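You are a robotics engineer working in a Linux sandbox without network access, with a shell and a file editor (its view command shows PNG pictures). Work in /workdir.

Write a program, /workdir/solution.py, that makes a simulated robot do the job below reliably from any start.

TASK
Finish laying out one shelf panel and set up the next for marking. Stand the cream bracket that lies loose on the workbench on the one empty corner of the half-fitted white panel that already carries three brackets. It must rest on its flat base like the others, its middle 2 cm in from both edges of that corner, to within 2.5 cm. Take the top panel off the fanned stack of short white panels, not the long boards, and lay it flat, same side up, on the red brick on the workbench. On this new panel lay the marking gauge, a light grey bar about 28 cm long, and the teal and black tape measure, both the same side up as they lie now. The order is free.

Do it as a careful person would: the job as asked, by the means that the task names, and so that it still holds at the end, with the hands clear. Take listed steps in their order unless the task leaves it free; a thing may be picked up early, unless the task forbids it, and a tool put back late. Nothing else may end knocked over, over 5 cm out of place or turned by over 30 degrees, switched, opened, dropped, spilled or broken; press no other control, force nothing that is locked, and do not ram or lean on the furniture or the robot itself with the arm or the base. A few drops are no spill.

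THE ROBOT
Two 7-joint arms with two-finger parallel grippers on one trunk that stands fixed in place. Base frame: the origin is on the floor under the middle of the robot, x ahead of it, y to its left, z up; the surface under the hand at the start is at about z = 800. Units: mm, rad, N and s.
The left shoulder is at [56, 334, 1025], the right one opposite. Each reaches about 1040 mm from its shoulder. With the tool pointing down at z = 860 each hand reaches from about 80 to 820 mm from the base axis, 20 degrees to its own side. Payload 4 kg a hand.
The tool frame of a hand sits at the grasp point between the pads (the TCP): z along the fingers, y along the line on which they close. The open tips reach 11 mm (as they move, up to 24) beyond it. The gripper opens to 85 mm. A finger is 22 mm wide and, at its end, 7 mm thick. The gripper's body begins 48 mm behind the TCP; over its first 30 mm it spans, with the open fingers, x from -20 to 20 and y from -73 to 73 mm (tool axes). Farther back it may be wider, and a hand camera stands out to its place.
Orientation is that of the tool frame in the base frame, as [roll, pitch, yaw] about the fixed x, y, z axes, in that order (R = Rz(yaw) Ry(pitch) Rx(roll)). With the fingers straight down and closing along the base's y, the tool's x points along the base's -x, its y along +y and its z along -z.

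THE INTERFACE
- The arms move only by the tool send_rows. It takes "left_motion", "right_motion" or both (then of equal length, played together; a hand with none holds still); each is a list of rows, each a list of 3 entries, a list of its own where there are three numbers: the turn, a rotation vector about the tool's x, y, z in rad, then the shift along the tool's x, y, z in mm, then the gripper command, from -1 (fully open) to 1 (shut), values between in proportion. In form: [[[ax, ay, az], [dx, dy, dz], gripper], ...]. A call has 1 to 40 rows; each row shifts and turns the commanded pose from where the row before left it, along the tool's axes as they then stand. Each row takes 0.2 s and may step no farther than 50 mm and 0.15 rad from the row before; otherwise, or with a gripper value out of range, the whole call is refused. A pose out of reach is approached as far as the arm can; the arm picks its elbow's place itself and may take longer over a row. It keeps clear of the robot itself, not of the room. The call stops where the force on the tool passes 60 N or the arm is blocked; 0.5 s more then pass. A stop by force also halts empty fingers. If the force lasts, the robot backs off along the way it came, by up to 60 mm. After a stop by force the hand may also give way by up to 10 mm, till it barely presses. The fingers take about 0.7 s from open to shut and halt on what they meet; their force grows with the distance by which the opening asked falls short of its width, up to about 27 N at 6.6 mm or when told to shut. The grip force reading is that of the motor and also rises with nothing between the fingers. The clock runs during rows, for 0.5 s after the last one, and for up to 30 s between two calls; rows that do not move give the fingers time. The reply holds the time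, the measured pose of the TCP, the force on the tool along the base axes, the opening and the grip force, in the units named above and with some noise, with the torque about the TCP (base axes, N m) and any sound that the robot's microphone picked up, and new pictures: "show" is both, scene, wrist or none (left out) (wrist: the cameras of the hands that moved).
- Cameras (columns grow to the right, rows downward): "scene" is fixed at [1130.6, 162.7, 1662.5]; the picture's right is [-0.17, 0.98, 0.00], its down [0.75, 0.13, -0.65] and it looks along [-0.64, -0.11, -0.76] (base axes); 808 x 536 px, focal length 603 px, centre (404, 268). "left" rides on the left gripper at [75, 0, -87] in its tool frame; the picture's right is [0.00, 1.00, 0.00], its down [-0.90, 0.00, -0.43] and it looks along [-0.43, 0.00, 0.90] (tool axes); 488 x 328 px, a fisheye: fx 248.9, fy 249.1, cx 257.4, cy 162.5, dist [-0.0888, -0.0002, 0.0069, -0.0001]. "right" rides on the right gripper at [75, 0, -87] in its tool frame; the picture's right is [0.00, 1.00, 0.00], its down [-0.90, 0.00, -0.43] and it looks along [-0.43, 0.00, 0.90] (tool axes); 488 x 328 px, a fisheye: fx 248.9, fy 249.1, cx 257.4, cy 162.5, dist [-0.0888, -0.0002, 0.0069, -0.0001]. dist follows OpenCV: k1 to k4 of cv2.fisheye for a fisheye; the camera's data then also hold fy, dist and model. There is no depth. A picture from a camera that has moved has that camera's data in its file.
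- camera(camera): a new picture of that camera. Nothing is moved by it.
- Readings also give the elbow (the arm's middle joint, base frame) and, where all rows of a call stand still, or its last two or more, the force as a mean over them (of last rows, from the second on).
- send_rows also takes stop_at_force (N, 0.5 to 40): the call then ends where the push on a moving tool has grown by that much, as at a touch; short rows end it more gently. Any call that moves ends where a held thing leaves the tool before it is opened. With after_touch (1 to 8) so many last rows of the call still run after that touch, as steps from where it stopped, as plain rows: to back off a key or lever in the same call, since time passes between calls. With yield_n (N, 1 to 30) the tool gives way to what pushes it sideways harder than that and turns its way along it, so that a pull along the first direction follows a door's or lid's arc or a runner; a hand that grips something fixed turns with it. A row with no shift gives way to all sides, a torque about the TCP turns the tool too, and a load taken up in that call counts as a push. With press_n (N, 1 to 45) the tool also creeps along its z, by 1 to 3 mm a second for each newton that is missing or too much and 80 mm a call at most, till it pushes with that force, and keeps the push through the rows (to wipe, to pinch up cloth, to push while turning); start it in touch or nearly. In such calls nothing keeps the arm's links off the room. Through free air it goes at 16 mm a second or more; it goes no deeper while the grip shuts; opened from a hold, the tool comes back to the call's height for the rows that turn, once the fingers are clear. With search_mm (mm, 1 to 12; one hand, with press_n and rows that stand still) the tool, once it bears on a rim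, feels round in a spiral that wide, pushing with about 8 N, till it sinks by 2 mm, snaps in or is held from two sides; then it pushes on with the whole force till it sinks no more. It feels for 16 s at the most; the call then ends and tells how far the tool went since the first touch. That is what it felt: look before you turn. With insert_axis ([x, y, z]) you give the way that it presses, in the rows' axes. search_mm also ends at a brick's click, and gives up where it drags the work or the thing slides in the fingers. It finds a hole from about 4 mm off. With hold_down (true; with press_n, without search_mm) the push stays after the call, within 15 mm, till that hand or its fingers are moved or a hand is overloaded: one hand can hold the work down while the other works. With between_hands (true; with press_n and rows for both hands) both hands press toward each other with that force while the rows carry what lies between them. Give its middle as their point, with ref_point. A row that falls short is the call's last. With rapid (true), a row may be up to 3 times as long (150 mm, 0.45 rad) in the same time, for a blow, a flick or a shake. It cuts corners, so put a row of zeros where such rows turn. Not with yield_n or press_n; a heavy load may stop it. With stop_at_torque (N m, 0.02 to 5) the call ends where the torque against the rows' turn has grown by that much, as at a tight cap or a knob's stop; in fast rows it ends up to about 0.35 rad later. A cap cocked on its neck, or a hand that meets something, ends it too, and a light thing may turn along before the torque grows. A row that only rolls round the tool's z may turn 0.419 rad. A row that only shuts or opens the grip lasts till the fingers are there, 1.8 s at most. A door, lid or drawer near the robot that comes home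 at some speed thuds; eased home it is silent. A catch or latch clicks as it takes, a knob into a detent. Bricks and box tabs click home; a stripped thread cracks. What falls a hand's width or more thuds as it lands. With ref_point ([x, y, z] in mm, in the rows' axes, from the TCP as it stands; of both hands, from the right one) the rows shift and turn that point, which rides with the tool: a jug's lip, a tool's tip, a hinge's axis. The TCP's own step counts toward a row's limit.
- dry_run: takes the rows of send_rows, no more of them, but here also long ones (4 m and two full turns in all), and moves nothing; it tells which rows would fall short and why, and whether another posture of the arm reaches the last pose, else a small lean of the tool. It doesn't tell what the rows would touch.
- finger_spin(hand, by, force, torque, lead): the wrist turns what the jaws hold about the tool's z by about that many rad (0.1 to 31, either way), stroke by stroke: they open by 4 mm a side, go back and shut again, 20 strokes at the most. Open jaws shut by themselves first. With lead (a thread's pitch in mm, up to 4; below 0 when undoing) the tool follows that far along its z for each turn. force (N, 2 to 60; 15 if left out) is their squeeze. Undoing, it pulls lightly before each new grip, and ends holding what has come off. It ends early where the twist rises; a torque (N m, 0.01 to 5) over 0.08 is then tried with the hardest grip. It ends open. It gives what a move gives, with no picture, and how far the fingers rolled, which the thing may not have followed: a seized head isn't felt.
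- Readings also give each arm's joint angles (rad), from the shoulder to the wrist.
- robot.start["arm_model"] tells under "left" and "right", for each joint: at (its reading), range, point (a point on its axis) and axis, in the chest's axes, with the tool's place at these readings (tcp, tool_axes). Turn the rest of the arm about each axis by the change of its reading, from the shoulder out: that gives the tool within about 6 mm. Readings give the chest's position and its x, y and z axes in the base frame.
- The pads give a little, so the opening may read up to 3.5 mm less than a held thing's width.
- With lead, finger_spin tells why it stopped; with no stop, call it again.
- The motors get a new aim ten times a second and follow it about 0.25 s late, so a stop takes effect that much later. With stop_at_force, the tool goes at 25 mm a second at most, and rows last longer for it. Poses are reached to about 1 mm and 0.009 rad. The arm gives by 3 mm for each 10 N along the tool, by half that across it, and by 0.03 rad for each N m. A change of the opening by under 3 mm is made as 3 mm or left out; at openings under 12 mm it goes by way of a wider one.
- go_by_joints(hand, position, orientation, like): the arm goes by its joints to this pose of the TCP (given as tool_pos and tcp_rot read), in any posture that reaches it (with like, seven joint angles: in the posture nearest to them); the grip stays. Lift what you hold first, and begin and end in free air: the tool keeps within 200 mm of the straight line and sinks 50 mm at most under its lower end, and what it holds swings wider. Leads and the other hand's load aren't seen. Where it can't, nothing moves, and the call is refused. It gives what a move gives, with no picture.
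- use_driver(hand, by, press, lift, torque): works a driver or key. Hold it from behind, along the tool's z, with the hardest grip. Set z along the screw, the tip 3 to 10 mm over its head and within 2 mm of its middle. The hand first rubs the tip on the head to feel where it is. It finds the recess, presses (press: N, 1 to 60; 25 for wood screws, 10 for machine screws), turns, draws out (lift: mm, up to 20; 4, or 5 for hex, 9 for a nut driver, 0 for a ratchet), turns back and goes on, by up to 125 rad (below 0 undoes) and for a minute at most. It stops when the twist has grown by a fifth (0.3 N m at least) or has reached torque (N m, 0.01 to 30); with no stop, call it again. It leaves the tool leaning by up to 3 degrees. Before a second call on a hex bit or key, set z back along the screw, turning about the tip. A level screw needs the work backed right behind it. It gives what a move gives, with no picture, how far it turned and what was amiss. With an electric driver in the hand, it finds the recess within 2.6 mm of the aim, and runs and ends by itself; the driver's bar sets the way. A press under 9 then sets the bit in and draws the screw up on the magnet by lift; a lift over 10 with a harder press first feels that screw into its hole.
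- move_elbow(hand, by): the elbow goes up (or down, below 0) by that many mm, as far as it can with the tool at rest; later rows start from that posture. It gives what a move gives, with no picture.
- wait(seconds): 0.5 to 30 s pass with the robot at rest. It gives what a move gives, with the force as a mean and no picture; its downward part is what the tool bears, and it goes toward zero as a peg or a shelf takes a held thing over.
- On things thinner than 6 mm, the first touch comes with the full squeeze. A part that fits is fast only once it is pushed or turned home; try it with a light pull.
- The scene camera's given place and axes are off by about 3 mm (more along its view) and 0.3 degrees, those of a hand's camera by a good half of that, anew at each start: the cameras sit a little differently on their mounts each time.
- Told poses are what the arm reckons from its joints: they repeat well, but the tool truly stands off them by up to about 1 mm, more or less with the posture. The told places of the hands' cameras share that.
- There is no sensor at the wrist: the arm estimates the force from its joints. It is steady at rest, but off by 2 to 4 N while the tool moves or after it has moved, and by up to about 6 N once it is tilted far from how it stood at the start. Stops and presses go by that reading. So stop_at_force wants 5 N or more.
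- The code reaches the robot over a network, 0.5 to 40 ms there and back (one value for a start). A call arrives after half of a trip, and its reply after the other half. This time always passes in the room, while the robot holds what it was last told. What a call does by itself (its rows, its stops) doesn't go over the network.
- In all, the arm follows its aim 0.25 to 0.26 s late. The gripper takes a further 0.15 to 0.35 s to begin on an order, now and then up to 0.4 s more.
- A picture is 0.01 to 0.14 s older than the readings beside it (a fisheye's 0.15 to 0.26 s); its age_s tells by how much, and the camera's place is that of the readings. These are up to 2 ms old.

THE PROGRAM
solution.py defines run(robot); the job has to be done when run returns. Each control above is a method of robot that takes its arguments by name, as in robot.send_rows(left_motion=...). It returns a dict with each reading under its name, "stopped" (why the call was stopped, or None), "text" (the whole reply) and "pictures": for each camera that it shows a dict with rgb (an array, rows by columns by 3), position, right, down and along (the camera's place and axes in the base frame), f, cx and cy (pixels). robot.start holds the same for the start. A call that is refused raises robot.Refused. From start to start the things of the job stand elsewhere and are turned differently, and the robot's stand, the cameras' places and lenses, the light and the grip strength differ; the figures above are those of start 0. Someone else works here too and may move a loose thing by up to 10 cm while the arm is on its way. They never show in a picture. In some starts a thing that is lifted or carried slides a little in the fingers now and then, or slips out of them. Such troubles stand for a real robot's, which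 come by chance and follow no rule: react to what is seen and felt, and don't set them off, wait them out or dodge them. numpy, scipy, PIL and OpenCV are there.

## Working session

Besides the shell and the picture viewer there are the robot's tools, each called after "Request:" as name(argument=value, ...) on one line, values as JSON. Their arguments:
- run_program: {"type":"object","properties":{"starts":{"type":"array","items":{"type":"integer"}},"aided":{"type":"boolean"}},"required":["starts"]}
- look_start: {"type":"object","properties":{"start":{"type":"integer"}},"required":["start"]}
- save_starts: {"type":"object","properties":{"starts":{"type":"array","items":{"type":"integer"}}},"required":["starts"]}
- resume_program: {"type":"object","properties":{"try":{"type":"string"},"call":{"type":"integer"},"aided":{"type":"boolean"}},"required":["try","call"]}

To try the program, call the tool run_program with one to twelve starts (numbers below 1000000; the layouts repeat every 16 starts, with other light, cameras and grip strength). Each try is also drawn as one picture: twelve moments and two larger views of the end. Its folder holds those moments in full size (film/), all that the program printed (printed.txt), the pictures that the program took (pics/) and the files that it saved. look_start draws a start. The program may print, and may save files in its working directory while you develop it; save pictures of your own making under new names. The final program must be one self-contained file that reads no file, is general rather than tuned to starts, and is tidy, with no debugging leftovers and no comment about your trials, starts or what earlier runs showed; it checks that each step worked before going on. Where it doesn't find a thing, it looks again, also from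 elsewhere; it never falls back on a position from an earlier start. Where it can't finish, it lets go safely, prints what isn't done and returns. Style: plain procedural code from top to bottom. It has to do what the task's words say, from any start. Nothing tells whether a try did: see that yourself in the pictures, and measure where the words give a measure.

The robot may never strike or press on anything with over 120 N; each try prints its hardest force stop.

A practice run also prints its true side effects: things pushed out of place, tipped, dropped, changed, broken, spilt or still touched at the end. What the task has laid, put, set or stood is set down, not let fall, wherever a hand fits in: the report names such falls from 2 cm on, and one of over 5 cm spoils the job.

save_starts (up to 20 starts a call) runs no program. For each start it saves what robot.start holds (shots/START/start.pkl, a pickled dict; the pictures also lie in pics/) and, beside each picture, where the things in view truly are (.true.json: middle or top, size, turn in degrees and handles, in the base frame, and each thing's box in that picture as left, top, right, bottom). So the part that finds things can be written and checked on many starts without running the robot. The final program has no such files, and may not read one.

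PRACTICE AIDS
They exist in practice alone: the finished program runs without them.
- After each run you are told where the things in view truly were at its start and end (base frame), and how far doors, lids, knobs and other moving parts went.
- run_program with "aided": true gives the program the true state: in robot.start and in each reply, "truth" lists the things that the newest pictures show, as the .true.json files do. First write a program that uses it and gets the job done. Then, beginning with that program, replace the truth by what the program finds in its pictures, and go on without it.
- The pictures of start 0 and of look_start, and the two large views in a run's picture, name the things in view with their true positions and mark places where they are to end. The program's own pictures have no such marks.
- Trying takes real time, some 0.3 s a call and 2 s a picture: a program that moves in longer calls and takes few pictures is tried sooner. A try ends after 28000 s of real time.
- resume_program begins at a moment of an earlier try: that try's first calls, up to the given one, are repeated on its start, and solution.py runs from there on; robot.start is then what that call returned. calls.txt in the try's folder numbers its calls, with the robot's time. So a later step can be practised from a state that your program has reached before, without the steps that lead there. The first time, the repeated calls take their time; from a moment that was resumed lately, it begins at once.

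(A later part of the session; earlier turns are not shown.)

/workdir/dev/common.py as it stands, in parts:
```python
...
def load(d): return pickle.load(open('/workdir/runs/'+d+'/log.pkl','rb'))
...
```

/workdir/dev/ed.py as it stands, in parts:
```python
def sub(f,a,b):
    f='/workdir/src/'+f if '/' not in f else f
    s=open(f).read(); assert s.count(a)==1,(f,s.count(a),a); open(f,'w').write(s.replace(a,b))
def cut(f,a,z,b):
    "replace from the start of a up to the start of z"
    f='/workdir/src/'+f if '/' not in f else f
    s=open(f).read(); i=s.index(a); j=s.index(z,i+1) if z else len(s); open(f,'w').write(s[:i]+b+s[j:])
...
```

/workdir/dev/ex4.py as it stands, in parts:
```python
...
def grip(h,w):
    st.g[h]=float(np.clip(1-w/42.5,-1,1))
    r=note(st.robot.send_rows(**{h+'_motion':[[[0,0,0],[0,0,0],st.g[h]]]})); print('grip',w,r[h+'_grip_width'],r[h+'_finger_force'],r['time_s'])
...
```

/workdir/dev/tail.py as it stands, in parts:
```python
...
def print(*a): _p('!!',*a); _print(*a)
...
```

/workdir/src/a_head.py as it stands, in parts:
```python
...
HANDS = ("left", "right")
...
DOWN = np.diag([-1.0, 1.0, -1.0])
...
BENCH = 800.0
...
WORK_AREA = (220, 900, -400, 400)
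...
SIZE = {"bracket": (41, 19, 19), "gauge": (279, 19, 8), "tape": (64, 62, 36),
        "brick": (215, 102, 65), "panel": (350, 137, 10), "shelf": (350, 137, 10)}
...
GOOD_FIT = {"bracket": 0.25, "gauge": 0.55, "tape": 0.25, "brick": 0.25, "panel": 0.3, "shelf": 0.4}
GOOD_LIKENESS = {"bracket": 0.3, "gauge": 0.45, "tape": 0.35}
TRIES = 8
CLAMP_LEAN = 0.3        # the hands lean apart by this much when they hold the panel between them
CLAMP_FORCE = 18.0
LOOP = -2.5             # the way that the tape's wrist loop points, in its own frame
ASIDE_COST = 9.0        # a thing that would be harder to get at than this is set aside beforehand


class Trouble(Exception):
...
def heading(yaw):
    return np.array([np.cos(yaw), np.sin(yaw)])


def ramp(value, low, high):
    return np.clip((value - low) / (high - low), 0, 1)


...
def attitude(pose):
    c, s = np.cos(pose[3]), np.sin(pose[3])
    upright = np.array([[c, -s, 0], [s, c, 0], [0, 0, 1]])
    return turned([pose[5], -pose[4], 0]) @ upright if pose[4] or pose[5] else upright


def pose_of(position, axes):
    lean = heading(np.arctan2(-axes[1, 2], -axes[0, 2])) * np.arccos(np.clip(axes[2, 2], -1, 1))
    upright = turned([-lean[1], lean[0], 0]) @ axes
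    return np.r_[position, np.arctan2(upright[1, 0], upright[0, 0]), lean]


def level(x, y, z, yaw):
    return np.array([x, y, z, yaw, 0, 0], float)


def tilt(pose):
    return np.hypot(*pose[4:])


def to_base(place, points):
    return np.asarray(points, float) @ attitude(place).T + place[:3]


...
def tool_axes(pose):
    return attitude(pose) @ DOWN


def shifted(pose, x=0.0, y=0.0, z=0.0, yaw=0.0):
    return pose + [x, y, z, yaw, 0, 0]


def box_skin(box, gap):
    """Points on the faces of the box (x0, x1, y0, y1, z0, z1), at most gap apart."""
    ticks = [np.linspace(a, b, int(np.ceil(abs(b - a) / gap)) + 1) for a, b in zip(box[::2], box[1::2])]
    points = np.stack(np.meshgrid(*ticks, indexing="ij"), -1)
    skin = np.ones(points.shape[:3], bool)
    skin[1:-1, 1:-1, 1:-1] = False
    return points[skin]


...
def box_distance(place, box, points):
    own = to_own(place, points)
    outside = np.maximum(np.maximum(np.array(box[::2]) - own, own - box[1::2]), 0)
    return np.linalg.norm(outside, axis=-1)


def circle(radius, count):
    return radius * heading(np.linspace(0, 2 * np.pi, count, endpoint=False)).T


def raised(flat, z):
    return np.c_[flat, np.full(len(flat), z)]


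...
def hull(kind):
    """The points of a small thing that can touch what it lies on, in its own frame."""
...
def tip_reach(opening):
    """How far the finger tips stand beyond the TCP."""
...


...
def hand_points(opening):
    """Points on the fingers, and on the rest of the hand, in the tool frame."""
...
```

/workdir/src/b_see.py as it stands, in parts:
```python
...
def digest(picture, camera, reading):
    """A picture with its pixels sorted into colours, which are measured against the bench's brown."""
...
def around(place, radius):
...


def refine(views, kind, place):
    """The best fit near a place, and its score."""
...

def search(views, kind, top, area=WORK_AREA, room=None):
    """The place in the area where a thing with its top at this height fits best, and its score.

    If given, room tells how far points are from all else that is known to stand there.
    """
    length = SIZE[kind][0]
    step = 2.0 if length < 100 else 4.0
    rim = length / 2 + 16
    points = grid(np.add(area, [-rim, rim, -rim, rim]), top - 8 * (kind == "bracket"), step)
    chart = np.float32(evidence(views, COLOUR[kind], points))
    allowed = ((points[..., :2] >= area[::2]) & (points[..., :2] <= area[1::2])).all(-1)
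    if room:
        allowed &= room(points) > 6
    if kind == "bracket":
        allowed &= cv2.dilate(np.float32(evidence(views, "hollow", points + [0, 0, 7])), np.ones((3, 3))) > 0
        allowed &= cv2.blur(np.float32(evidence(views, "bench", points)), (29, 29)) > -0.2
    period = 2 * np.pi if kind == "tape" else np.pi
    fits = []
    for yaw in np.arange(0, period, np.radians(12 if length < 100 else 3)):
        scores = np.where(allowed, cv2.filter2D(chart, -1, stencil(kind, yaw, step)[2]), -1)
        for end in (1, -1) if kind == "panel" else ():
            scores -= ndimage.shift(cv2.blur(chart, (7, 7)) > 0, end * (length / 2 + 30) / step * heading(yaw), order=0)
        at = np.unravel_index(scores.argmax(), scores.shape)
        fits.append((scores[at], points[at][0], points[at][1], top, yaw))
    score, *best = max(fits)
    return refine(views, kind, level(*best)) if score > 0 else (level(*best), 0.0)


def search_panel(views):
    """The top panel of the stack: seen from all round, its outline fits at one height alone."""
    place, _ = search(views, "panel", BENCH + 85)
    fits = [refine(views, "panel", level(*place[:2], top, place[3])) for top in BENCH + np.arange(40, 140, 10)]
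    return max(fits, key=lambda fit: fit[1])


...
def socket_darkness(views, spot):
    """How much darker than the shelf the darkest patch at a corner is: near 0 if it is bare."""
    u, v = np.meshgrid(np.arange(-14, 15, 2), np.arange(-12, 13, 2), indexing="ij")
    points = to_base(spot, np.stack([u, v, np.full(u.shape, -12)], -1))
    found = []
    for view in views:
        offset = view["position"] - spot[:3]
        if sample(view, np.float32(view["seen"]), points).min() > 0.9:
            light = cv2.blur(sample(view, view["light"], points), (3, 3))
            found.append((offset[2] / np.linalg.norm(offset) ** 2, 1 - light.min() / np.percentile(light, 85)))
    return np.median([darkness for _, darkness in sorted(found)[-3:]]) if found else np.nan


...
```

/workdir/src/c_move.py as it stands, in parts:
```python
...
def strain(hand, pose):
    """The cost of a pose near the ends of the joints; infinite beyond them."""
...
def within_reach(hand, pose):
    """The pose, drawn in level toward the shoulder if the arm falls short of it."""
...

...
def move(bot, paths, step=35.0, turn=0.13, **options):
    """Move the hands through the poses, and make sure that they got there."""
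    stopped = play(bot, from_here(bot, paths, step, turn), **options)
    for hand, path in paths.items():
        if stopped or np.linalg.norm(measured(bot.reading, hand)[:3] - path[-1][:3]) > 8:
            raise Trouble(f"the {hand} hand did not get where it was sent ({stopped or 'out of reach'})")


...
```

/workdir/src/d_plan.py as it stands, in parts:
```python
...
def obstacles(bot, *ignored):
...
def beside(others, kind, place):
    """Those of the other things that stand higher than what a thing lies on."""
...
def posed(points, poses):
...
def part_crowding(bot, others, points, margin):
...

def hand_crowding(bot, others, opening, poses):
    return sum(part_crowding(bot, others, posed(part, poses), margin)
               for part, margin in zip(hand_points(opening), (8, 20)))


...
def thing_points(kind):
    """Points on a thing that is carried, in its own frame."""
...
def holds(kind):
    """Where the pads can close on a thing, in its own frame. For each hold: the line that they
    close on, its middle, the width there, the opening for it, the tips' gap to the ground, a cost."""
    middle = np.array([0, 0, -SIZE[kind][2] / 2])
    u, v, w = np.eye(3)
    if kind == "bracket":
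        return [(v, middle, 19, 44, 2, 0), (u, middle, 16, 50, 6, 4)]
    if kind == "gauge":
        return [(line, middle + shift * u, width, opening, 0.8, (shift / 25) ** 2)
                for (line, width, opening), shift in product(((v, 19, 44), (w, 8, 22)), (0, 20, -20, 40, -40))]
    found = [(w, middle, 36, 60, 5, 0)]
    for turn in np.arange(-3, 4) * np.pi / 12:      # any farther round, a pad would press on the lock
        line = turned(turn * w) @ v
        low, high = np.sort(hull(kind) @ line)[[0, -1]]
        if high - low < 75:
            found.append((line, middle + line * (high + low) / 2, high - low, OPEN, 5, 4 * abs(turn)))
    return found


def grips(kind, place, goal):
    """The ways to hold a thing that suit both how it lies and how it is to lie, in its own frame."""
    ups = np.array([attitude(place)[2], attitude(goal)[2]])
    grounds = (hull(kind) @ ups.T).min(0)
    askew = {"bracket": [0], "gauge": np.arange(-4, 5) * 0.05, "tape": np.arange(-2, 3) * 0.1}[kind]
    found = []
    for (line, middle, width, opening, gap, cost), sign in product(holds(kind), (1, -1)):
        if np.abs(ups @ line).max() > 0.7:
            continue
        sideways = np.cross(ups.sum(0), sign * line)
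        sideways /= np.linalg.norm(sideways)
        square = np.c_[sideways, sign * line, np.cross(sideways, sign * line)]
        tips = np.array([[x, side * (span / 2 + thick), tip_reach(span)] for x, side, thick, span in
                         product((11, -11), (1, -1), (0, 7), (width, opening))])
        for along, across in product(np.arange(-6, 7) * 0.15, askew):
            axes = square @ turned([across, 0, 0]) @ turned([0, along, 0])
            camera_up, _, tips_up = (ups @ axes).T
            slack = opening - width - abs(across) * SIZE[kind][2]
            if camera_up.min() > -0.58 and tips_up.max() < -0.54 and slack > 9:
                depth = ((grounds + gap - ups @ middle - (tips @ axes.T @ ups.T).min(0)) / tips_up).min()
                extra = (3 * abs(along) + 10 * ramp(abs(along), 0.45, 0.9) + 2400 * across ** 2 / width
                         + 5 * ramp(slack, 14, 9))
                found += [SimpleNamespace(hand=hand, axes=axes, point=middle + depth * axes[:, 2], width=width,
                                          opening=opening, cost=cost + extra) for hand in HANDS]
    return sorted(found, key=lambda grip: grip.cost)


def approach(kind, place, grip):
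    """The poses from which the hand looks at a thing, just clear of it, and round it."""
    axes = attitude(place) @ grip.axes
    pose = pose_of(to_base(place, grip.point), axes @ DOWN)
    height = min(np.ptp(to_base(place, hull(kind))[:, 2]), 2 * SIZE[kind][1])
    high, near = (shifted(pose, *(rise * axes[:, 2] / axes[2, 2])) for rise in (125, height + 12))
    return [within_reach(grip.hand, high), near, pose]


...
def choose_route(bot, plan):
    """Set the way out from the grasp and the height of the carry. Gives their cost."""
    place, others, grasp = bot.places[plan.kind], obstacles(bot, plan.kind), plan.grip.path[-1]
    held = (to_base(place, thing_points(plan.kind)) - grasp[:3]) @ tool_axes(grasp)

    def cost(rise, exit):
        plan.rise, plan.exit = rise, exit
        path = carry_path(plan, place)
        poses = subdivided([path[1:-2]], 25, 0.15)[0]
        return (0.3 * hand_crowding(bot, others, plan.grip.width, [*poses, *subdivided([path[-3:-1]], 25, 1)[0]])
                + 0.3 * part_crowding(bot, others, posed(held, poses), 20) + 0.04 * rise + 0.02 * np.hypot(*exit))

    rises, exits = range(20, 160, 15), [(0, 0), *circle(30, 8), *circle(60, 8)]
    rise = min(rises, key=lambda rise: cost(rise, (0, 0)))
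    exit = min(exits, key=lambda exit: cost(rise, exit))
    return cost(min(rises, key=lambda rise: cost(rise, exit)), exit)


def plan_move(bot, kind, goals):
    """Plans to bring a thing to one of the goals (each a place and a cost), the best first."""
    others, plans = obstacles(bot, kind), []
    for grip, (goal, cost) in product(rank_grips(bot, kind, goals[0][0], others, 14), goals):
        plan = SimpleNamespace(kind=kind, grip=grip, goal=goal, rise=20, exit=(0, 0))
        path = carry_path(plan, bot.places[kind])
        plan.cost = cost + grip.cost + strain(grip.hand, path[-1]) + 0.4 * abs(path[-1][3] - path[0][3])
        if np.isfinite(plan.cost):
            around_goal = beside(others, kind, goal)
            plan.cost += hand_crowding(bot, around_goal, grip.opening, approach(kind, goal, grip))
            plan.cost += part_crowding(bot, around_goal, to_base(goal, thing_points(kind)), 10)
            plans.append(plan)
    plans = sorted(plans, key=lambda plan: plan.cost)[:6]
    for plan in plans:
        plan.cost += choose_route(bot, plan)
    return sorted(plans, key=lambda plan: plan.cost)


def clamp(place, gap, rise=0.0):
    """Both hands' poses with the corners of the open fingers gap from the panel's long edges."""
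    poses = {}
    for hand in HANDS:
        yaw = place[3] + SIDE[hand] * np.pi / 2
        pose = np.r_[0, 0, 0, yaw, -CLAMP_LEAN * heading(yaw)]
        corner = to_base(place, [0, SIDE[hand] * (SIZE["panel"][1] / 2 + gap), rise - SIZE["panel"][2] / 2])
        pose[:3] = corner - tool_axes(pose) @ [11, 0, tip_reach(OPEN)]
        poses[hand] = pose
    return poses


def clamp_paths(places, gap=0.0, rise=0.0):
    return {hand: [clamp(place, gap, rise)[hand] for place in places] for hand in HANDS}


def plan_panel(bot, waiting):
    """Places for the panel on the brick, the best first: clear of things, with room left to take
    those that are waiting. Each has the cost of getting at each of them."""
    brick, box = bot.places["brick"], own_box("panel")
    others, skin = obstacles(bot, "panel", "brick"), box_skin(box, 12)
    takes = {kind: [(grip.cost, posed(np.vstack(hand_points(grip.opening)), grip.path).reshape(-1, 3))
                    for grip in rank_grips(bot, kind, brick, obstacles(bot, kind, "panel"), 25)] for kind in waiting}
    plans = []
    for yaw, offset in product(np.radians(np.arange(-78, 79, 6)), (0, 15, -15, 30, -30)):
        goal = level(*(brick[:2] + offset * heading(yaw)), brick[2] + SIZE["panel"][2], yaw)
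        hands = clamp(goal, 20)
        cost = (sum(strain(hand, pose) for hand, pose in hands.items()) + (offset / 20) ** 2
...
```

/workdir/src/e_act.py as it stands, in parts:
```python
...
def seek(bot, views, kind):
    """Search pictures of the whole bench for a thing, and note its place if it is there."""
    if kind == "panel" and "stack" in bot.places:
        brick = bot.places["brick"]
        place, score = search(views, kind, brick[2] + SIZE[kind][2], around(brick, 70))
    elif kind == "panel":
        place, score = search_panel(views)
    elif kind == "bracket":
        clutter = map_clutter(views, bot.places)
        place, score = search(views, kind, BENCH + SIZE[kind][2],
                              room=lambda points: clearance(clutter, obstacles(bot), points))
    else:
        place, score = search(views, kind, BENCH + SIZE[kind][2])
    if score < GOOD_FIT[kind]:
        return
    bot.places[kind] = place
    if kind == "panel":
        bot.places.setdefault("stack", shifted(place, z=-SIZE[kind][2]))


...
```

Request:
run_program(starts=[15], aided=false)

```text
start 15: the program ran to its end; ended at 264 s after 183 calls; force stops 0; side effects: none; picture: runs/016_start15/film.png
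truly, at the start (base frame, mm): shelf bracket middle [309.0, -227.0, 809.0], turned -25.0 degrees; front corner of the half-fitted panel's bare end top [388.0, -243.0, 810.0], turned 0.0 degrees; shelf panel middle [470.0, 306.0, 885.0], turned -24.0 degrees; brick middle [353.0, 15.0, 832.0], turned 128.0 degrees; marking gauge strip middle [710.0, -70.0, 804.0], turned 0.0 degrees; tape measure middle [613.0, 48.0, 818.0], turned -30.0 degrees; shelf panel middle [468.0, 300.0, 875.0], turned -24.0 degrees; shelf panel middle [471.0, 312.0, 865.0], turned -22.0 degrees; shelf panel middle [469.0, 311.0, 855.0], turned -20.0 degrees; shelf panel middle [470.0, 312.0, 845.0], turned -18.0 degrees; shelf panel middle [471.0, 313.0, 835.0], turned -16.0 degrees; shelf panel middle [466.0, 311.0, 825.0], turned -13.0 degrees; shelf panel middle [459.0, 306.0, 815.0], turned -12.0 degrees; shelf panel middle [453.0, 303.0, 805.0], turned -10.0 degrees; crumpled paper wipe middle [435.0, 457.0, 812.0], its own corners [[419.0, 505.0, 808.0], [402.0, 400.0, 805.0], [475.0, 411.0, 813.0], [450.0, 518.0, 815.0]], 67% lying open; spray button middle [705.0, 190.0, 915.0], slid to -0.0 (shut 0.0, open 4.0)
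truly, at the end (base frame, mm): shelf bracket middle [396.0, -246.0, 819.0], turned -90.0 degrees; front corner of the half-fitted panel's bare end top [388.0, -243.0, 810.0], turned 0.0 degrees; shelf panel middle [362.0, 13.0, 870.0], turned -54.0 degrees; brick middle [353.0, 15.0, 832.0], turned 128.0 degrees; marking gauge strip middle [442.0, -27.0, 879.0], turned -55.0 degrees; tape measure middle [395.0, -66.0, 893.0], turned -85.0 degrees; shelf panel middle [468.0, 300.0, 875.0], turned -24.0 degrees; shelf panel middle [471.0, 312.0, 865.0], turned -22.0 degrees; shelf panel middle [469.0, 311.0, 855.0], turned -20.0 degrees; long drawer board middle [626.0, -404.0, 885.0], turned -6.0 degrees; shelf panel middle [470.0, 312.0, 845.0], turned -18.0 degrees; crumpled paper wipe middle [435.0, 457.0, 812.0], its own corners [[419.0, 505.0, 808.0], [402.0, 400.0, 805.0], [475.0, 411.0, 813.0], [450.0, 518.0, 815.0]], 67% lying open; long drawer board middle [626.0, -402.0, 875.0], turned -6.0 degrees; shelf panel middle [471.0, 313.0, 835.0], turned -16.0 degrees; long drawer board middle [628.0, -403.0, 865.0], turned -6.0 degrees; shelf panel middle [466.0, 311.0, 825.0], turned -13.0 degrees
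truly, parts that move: spray button slides from 0 (shut) to 4 (open) mm: -0 at the start, -0 to -0 on the way, -0 at the end; pincers handle turns from 0 (shut) to 30 (open) degrees: -0 at the start, -0 to -0 on the way, -0 at the end; tape lock slides from 0 (shut) to 7 (open) mm: 0 at the start, 0 to 0 on the way, 0 at the end; charge gauge key slides from 0 (shut) to 2 (open) mm: -0 at the start, -0 to -0 on the way, -0 at the end; battery release button slides from 0 (shut) to 4 (open) mm: -0 at the start, -0 to -0 on the way, -0 at the end; blower trigger slides from 0 (shut) to 7 (open) mm: -0 at the start, -0 to -0 on the way, -0 at the end; tape hook slides from 0 (shut) to 400 (open) mm: -0 at the start, -0 to -0 on the way, -0 at the end
The job is done.
```

View /workdir/runs/016_start15/film.png

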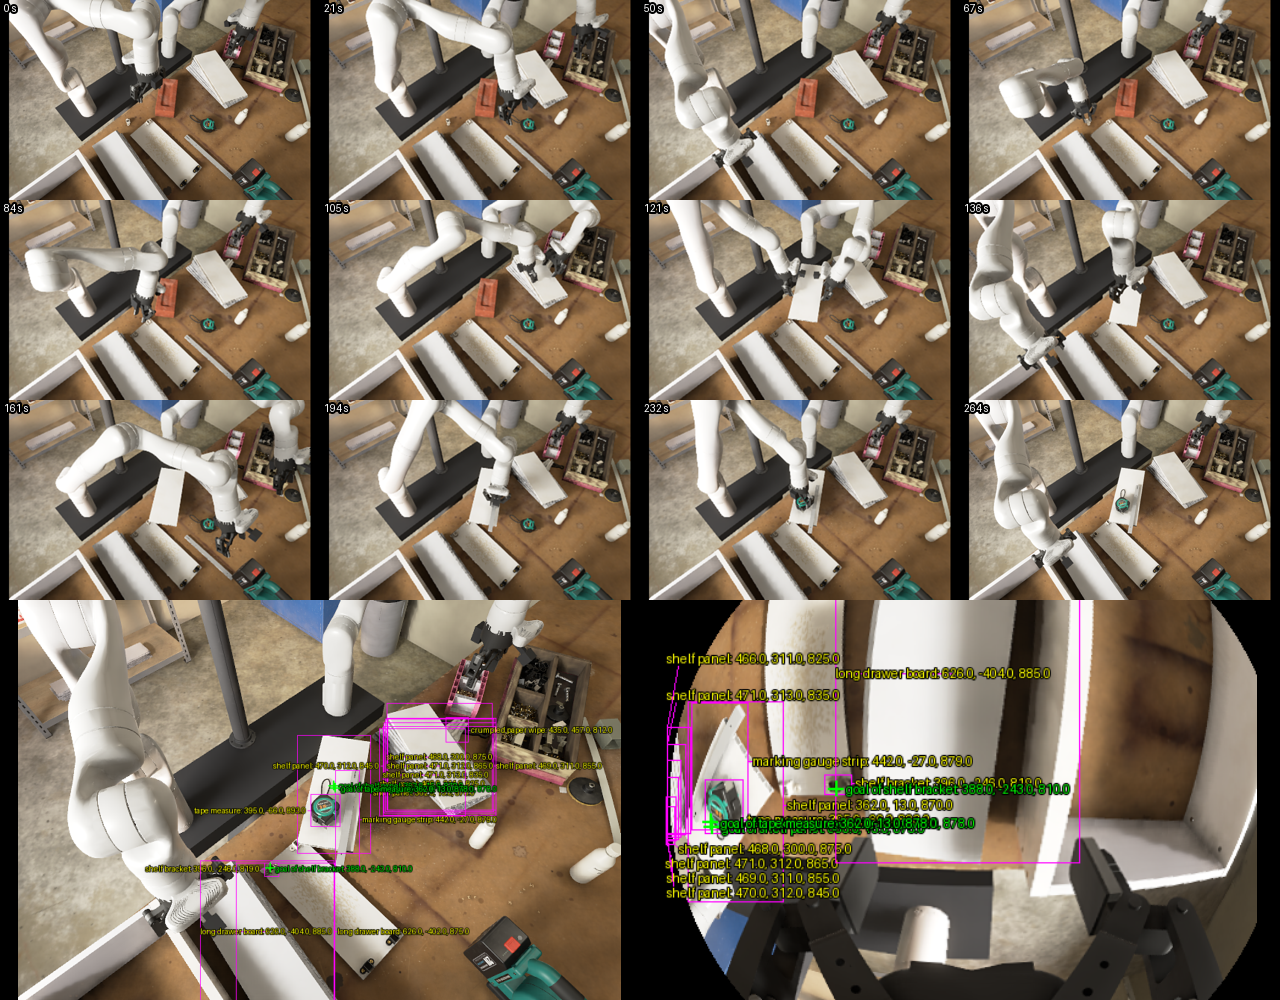

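```bash
cd /workdir && ls runs/016_start15/ runs/016_start15/pics | head -120 | tr '\n' ' '; grep -n "camera" runs/016_start15/calls.txt | sed -n 18,40p | cut -c1-120; cat dev/common.py
```

```text
runs/016_start15/: calls.txt film film.png pics printed.txt solution.py  runs/016_start15/pics: 000_left.json 000_left.png 000_right.json 000_right.png 000_scene.json 000_scene.png 005_left.json 005_left.png 006_right.json 006_right.png 009_left.json 009_left.png 010_right.json 010_right.png 014_left.json 014_left.png 015_right.json 015_right.png 018_left.json 018_left.png 019_right.json 019_right.png 023_left.json 023_left.png 024_right.json 024_right.png 027_left.json 027_left.png 028_right.json 028_right.png 032_left.json 032_left.png 033_right.json 033_right.png 036_left.json 036_left.png 037_right.json 037_right.png 041_left.json 041_left.png 042_right.json 042_right.png 049_right.json 049_right.png 053_right.json 053_right.png 068_right.json 068_right.png 072_right.json 072_right.png 080_left.json 080_left.png 081_right.json 081_right.png 095_scene.json 095_scene.png 102_left.json 102_left.png 103_right.json 103_right.png 107_left.json 107_left.png 108_right.json 108_right.png 111_left.json 111_left.png 112_right.json 112_right.png 115_left.json 115_left.png 116_right.json 116_right.png 120_left.json 120_left.png 121_right.json 121_right.png 124_left.json 124_left.png 125_right.json 125_right.png 129_left.json 129_left.png 130_right.json 130_right.png 133_left.json 133_left.png 134_right.json 134_right.png 137_left.json 137_left.png 138_right.json 138_right.png 142_left.json 142_left.png 143_right.json 143_right.png 149_right.json 149_right.png 153_right.json 153_right.png 165_right.json 165_right.png 168_right.json 168_right.png 173_right.json 173_right.png 177_right.json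 177_right.png 189_right.json 189_right.png 192_right.json 37:37 35.0 s camera
42:42 56.9 s camera
45:45 62.8 s camera
57:57 81.0 s camera
60:60 83.6 s camera
66:66 99.4 s camera
67:67 99.4 s camera
78:78 121.5 s camera
84:84 129.2 s camera
85:85 129.3 s camera
88:88 135.5 s camera
89:89 135.6 s camera
92:92 138.7 s camera
93:93 138.7 s camera
96:96 141.8 s camera
97:97 141.9 s camera
100:100 145.1 s camera
101:101 145.2 s camera
104:104 148.6 s camera
105:105 148.7 s camera
108:108 151.8 s camera
109:109 151.8 s camera
112:112 155.1 s camera
import sys,pickle,time,glob
exec(''.join(open(f).read() for f in sorted(glob.glob('/workdir/src/[a-d]*.py'))))
NM={'bracket':'shelf bracket','gauge':'marking gauge strip','tape':'tape measure','brick':'brick'}
def load(d): return pickle.load(open('/workdir/runs/'+d+'/log.pkl','rb'))
def dg(e): return digest(e['pic'],e['cam'],e['read'])
def stack_of(L):
    t=[t for t in L[0]['truth'] if t['name']=='shelf panel' and t['centre'][2]>880][0]; return np.array(t['centre'][:2])
def true_of(L,i,k):
    s=stack_of(L)
    for e in L[i::-1]:
        for t in e['truth'] or []:
            if k=='panel' and t['name']=='shelf panel' and (t['centre'][2]>880 or np.linalg.norm(t['centre'][:2]-s)>60): return t
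            if t['name']==NM.get(k):
                c=np.array(t['centre'][:2])-s
                if k=='bracket' and min(np.linalg.norm(c-q) for q in ([-80,-463],[244,-463],[244,-549]))<9 : continue
                return t
def tplace(t): return level(*t['centre'][:2],t['foot_top_z'][1],np.radians(t['yaw']))
def known(L,i):
    s=stack_of(L); P={'shelf':level(s[0]+80,s[1]-506,810,0),'stack':level(s[0]-2,s[1]-6,880,-0.42)}
    for k in ('brick','panel'): P[k]=tplace(true_of(L,i,k))
    return P
def err(k,p,t):
    e=middle_of(k,p)-t['centre']; u=attitude(p)[:,0]
    return f"({e[0]:.0f},{e[1]:.0f},{e[2]:.0f} y{np.degrees(wrap(np.arctan2(u[1],u[0])-np.radians(t['yaw']),2*np.pi if k=='tape' else np.pi)):.0f} t{np.degrees(tilt(p)):.0f}/{t['tilt']})"
def overlay(views,k,places,half=45,sc=5):
    rows=[]
    for p in places:
        row=[]
        for v in views:
            im=cv2.resize(v['rgb'][...,::-1].copy(),None,fx=sc,fy=sc,interpolation=cv2.INTER_CUBIC)
            e=marks(k)[0]
            a=np.stack(project(v,to_base(p,e[:,0])),-1)*sc+sc/2; b=np.stack(project(v,to_base(p,e[:,1])),-1)*sc+sc/2
            eye=to_own(p,v['position']); vis=np.maximum(e[:,2]@eye,e[:,3]@eye)>0
            for s,t in zip(a[vis],b[vis]): cv2.line(im,tuple(np.int32(s).tolist()),tuple(np.int32(t).tolist()),(0,255,0),1)
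            c=np.stack(project(v,middle_of(k,p)),-1)*sc
            row.append(cv2.getRectSubPix(im,(2*half*sc,2*half*sc),(float(c[0]),float(c[1]))))
        rows.append(np.hstack(row))
    return np.vstack(rows)
```

```bash
cd /workdir && cat runs/016_start15/pics/102_left.json; python3 -c "
from PIL import Image
ims=[Image.open('runs/016_start15/pics/%s.png'%n) for n in ('102_left','103_right','107_left','108_right','111_left','112_right')]
W=Image.new('RGB',(488*3,328*2))
for i,m in enumerate(ims): W.paste(m,(488*(i//2),328*(i%2)))
W.save('/tmp/v.png')"
```

```text
{"position": [409.0, 50.6, 1090.3], "right": [-0.5861, 0.8103, -0.0014], "down": [0.8022, 0.5805, 0.1395], "along": [0.1139, 0.0807, -0.9902], "f": 248.9, "cx": 257.4, "cy": 162.5, "fy": 249.1, "dist": [-0.0888, -0.0002, 0.0069, -0.0001], "model": "fisheye", "age_s": 0.255}
```

View /tmp/v.png

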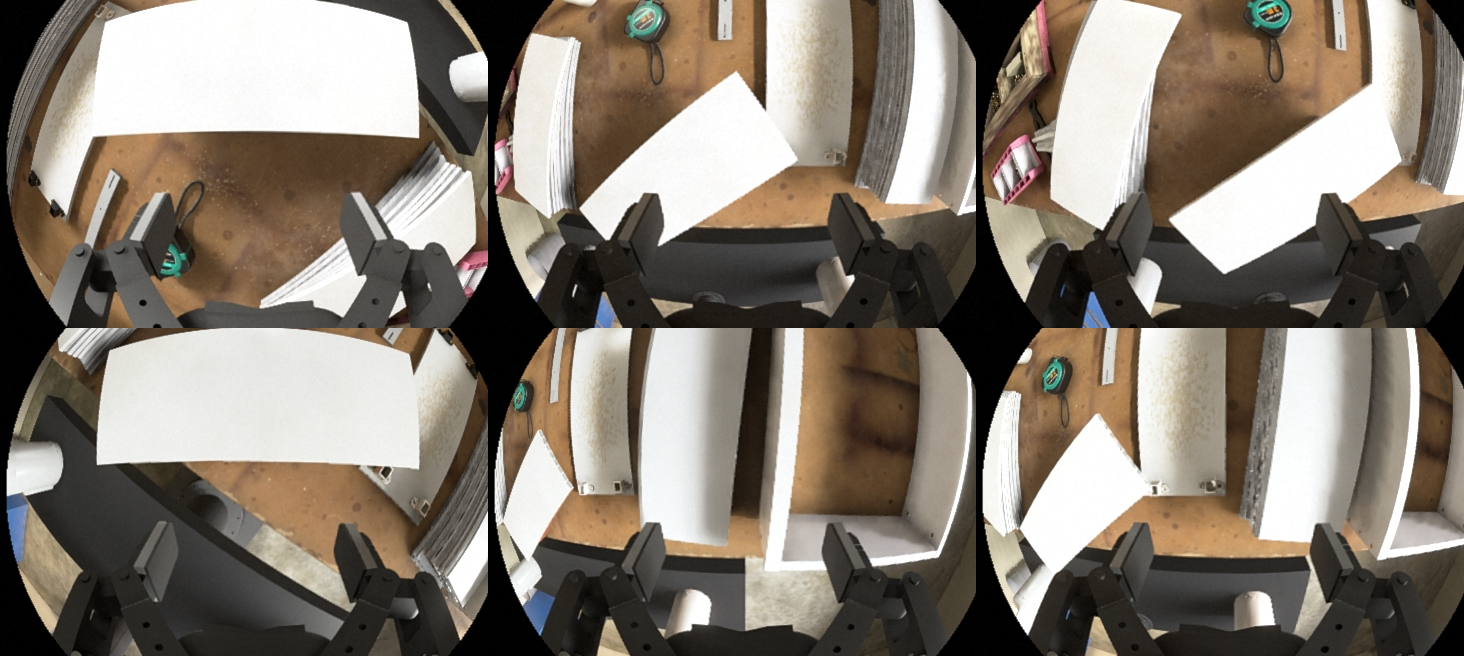

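```bash
cd /workdir && cat >> dev/common.py <<'EOF'

import json
from PIL import Image
def pic_view(run,name,opening=85):
    p=json.load(open(f'/workdir/runs/{run}/pics/{name}.json')); p['rgb']=np.array(Image.open(f'/workdir/runs/{run}/pics/{name}.png').convert('RGB'))
    for k in ('position','right','down','along'): p[k]=np.array(p[k])
    cam=name.split('_')[1]
    if cam=='scene': return digest(p,cam,{})
    C=np.array([p['right'],p['down'],p['along']]).T; T=np.array([[0,1,0],[-.9,0,-.43],[-.43,0,.9]]).T; T/=np.linalg.norm(T,axis=0)
    R=C@T.T; pos=p['position']-R@[75,0,-87]
    return digest(p,cam,{cam+'_tool_pos':pos,cam+'_tcp_rot':Rotation.from_matrix(R).as_euler('xyz'),cam+'_grip_width':opening})
EOF
cat > /tmp/t.py <<'EOF'
exec(open('/workdir/dev/common.py').read())
V=[pic_view('016_start15',n) for n in ('102_left','103_right')]
brick=level(353,15,865,np.radians(128))
print(search(V,'panel',875,around(brick,70)))
print(refine(V,'panel',level(362,13,875,np.radians(-54))))
print(refine(V,'panel',level(368,8,875,np.radians(-52))))
print(search(V,'shelf',875,around(brick,70)))
EOF
python3 /tmp/t.py
```

```text
(array([417.95665235, -29.08585805, 875.        ,   1.63262401,
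         0.        ,   0.        ]), np.float64(0.18463726940656972))
(array([359.54010587,  10.83544717, 875.        ,  -0.95120204,
         0.        ,   0.        ]), np.float64(0.6078773504075039))
(array([361.69315708,  12.09018991, 875.        ,  -0.95422021,
         0.        ,   0.        ]), np.float64(0.5917211982368248))
(array([359.57530977,  10.71297616, 875.        ,   2.19019368,
         0.        ,   0.        ]), np.float64(0.6101915598509975))
```

```bash
cd /workdir && cat dev/ed.py && cp -r src /tmp/src_v16 && cat > /tmp/e.py <<'EOF'
exec(open('/workdir/dev/ed.py').read())
# ---- constants
sub(A,'''TRIES = 8
''','''GOOD_GUESS = {"bracket": 0.5, "gauge": 0.6, "tape": 0.22}       # the same, for a search in any lie
TRIES = 8
''')
sub(A,'''set aside beforehand
''','''set aside beforehand
TOO_TIGHT = 250.0       # a move that costs more than this would touch something
''')
# ---- panel search
sub(B,'def search(views, kind, top, area=WORK_AREA, room=None):','def search(views, kind, top, area=WORK_AREA, room=None, free_ends=False):')
sub(B,'''    If given, room tells how far points are from all else that is known to stand there.
''','''    If given, room tells how far points are from all else that is known to stand there. With
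    free_ends its colour must not go on beyond its ends, which tells a panel from a long board.
''')
sub(B,'''        for end in (1, -1) if kind == "panel" else ():
            scores -= ndimage.shift(cv2.blur(chart, (7, 7)) > 0, end * (length / 2 + 30) / step * heading(yaw), order=0)
''','''        for end in (1, -1) if free_ends else ():
            scores -= ndimage.shift(cv2.blur(chart, (7, 7)) > 0, end * (length / 2 + 30) / step * heading(yaw), order=0)
''')
sub(B,'search(views, "panel", BENCH + 85)','search(views, "panel", BENCH + 85, free_ends=True)')
# ---- moving
sub(C,'path[-1][:3]) > 8:','path[-1][:3]) > 15:')
# ---- planning
sub(D,'''def hand_crowding(bot, others, opening, poses):
    return sum(part_crowding(bot, others, posed(part, poses), margin)
               for part, margin in zip(hand_points(opening), (8, 20)))
''','''def touching(others, points, margin):
    """A cost that rules out a move in which the points come this close to a known thing."""
    return 4 * TOO_TIGHT * any(box_distance(place, box, points).min() <= margin for place, box in others)


def hand_crowding(bot, others, opening, poses):
    fingers, rest = (posed(part, poses) for part in hand_points(opening))
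    return (part_crowding(bot, others, fingers, 8) + part_crowding(bot, others, rest, 20)
            + touching(others, np.hstack([fingers, rest]), 2))
''')
sub(D,'''        return [(v, middle, 19, 44, 2, 0), (u, middle, 16, 50, 6, 4)]
''','''        return [(v, middle, 19, 44, 2, 0), (u, middle, 16, 50, 6, 4), (v, middle, 19, 44, 13, 4)]
''')
sub(D,'''    found = [(w, middle, 36, 60, 5, 0)]
''','''    found = [(w, middle, 36, 60, 5, -8)]
''')
sub(D,'''    found = []
    for (line, middle, width, opening, gap, cost), sign in product(holds(kind), (1, -1)):
''','''    if kind == "gauge" and 0.02 < tilt(place) < 1:      # it leans on something, with air under it
        grounds -= 3
    found = []
    for (line, middle, width, opening, gap, cost), sign in product(holds(kind), (1, -1)):
''')
sub(D,'''                         + 5 * ramp(slack, 14, 9))
''','''                         + 40 * abs(across) * (kind == "gauge") + 5 * ramp(slack, 14, 9))
''')
sub(D,'''def approach(kind, place, grip):
    """The poses from which the hand looks at a thing, just clear of it, and round it."""
    axes = attitude(place) @ grip.axes
    pose = pose_of(to_base(place, grip.point), axes @ DOWN)
    height = min(np.ptp(to_base(place, hull(kind))[:, 2]), 2 * SIZE[kind][1])
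    high, near = (shifted(pose, *(rise * axes[:, 2] / axes[2, 2])) for rise in (125, height + 12))
    return [within_reach(grip.hand, high), near, pose]
''','''def approach(kind, place, grip):
    """The poses from which the hand looks at a thing, just clear of it, and round it."""
    pose = pose_of(to_base(place, grip.point), attitude(place) @ grip.axes @ DOWN)
    height = min(np.ptp(to_base(place, hull(kind))[:, 2]), 2 * SIZE[kind][1])
    return [within_reach(grip.hand, drawn_back(pose, 125)), drawn_back(pose, height + 12), pose]
''')
sub(A,'''def box_skin(box, gap):''','''def drawn_back(pose, rise):
    """The pose, moved back along the fingers till it is higher by rise."""
    along = tool_axes(pose)[:, 2]
    return shifted(pose, *(rise * along / along[2]))


def box_skin(box, gap):''')
sub(D,'''    held = (to_base(place, thing_points(plan.kind)) - grasp[:3]) @ tool_axes(grasp)
''','''    held, body = ((to_base(place, points(plan.kind)) - grasp[:3]) @ tool_axes(grasp) for points in (thing_points, hull))
''')
sub(D,'''                + 0.3 * part_crowding(bot, others, posed(held, poses), 20) + 0.04 * rise + 0.02 * np.hypot(*exit))
''','''                + 0.3 * part_crowding(bot, others, posed(held, poses), 20) + touching(others, posed(body, poses[1:]), 0)
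                + 0.04 * rise + 0.02 * np.hypot(*exit))
''')
sub(D,'''        plan.cost += choose_route(bot, plan)
    return sorted(plans, key=lambda plan: plan.cost)
''','''        plan.cost += choose_route(bot, plan)
    return sorted((plan for plan in plans if plan.cost < TOO_TIGHT), key=lambda plan: plan.cost)


def plan_drag(bot, kind):
    """Plans to draw a thing on the bench into the open under the shut fingers, the best first."""
    place, others = bot.places[kind], obstacles(bot, kind)
    body = to_base(place, hull(kind))
    column = np.vstack([body, raised(body[:, :2], BENCH + 70)])

    def hindrance(shift):
        way = body + np.linspace(0.2, 1, 5)[:, None, None] * shift
        return (part_crowding(bot, beside(others, kind, place), way, 5) + np.linalg.norm(shift) / 50
                + 3 * part_crowding(bot, others, column + shift, 90) + 50 * ramp(way[-1, :, 0].min(), 330, 290))

    shift = min(raised(np.vstack([circle(radius, 16) for radius in (50, 90, 130)]), 0), key=hindrance)
    plans = []
    for along, hand, yaw, lean in product((0, 55, -55, 110, -110) if kind == "gauge" else (0,), HANDS,
                                          np.arange(12) * np.pi / 6, (0, 0.3, -0.3, 0.55, -0.55, 0.8)):
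        spot = to_base(place, [along, 0, -SIZE[kind][2] / 2])
        spot[2] = body[np.linalg.norm(body - spot, axis=1) < 45, 2].max()
        pose = np.r_[0, 0, 0, yaw, -lean * heading(yaw)]
        pose[:3] = spot - tool_axes(pose) @ [-11 * np.sign(lean), 0, tip_reach(0)]
        path = [within_reach(hand, drawn_back(pose, 125)), drawn_back(pose, 60), shifted(pose, z=12), pose,
                shifted(pose, *shift / 2), shifted(pose, *shift)]
        cost = strain(hand, pose) + strain(hand, path[-1]) + 4 * abs(lean) + (along / 45) ** 2
        if np.isfinite(cost) and body[:, 2].min() < BENCH + 6:
            plans.append(SimpleNamespace(hand=hand, path=path, shift=shift,
                                         cost=cost + hand_crowding(bot, others, 0, path)))
    return sorted((plan for plan in plans if plan.cost < TOO_TIGHT), key=lambda plan: plan.cost)[:6]
''')
# ---- finding
cut(E,'''    if kind == "panel" and "stack" in bot.places:
        brick''','''    elif kind == "bracket":''','''    if kind == "panel":
        brick, score = bot.places.get("brick"), 0
        if bot.stack_top and brick is not None:
            place, score = search(views, kind, brick[2] + SIZE[kind][2], around(brick, 70))
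        if score < GOOD_FIT[kind]:
            place, score = search_panel(views)
''')
EOF
python3 /tmp/e.py; sed -n '/^def seek(/,/^def seek_corner/p' src/e_act.py
```

```text
def sub(f,a,b):
    f='/workdir/src/'+f if '/' not in f else f
    s=open(f).read(); assert s.count(a)==1,(f,s.count(a),a); open(f,'w').write(s.replace(a,b))
def cut(f,a,z,b):
    "replace from the start of a up to the start of z"
    f='/workdir/src/'+f if '/' not in f else f
    s=open(f).read(); i=s.index(a); j=s.index(z,i+1) if z else len(s); open(f,'w').write(s[:i]+b+s[j:])
A,B,BB,C,D,E='a_head.py','b_see.py','bb_lie.py','c_move.py','d_plan.py','e_act.py'
def seek(bot, views, kind):
    """Search pictures of the whole bench for a thing, and note its place if it is there."""
    if kind == "panel":
        brick, score = bot.places.get("brick"), 0
        if bot.stack_top and brick is not None:
            place, score = search(views, kind, brick[2] + SIZE[kind][2], around(brick, 70))
        if score < GOOD_FIT[kind]:
            place, score = search_panel(views)
    elif kind == "bracket":
        clutter = map_clutter(views, bot.places)
        place, score = search(views, kind, BENCH + SIZE[kind][2],
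                              room=lambda points: clearance(clutter, obstacles(bot), points))
    else:
        place, score = search(views, kind, BENCH + SIZE[kind][2])
    if score < GOOD_FIT[kind]:
        return
    bot.places[kind] = place
    if kind == "panel":
        bot.places.setdefault("stack", shifted(place, z=-SIZE[kind][2]))


def seek_corner(bot, views):
```

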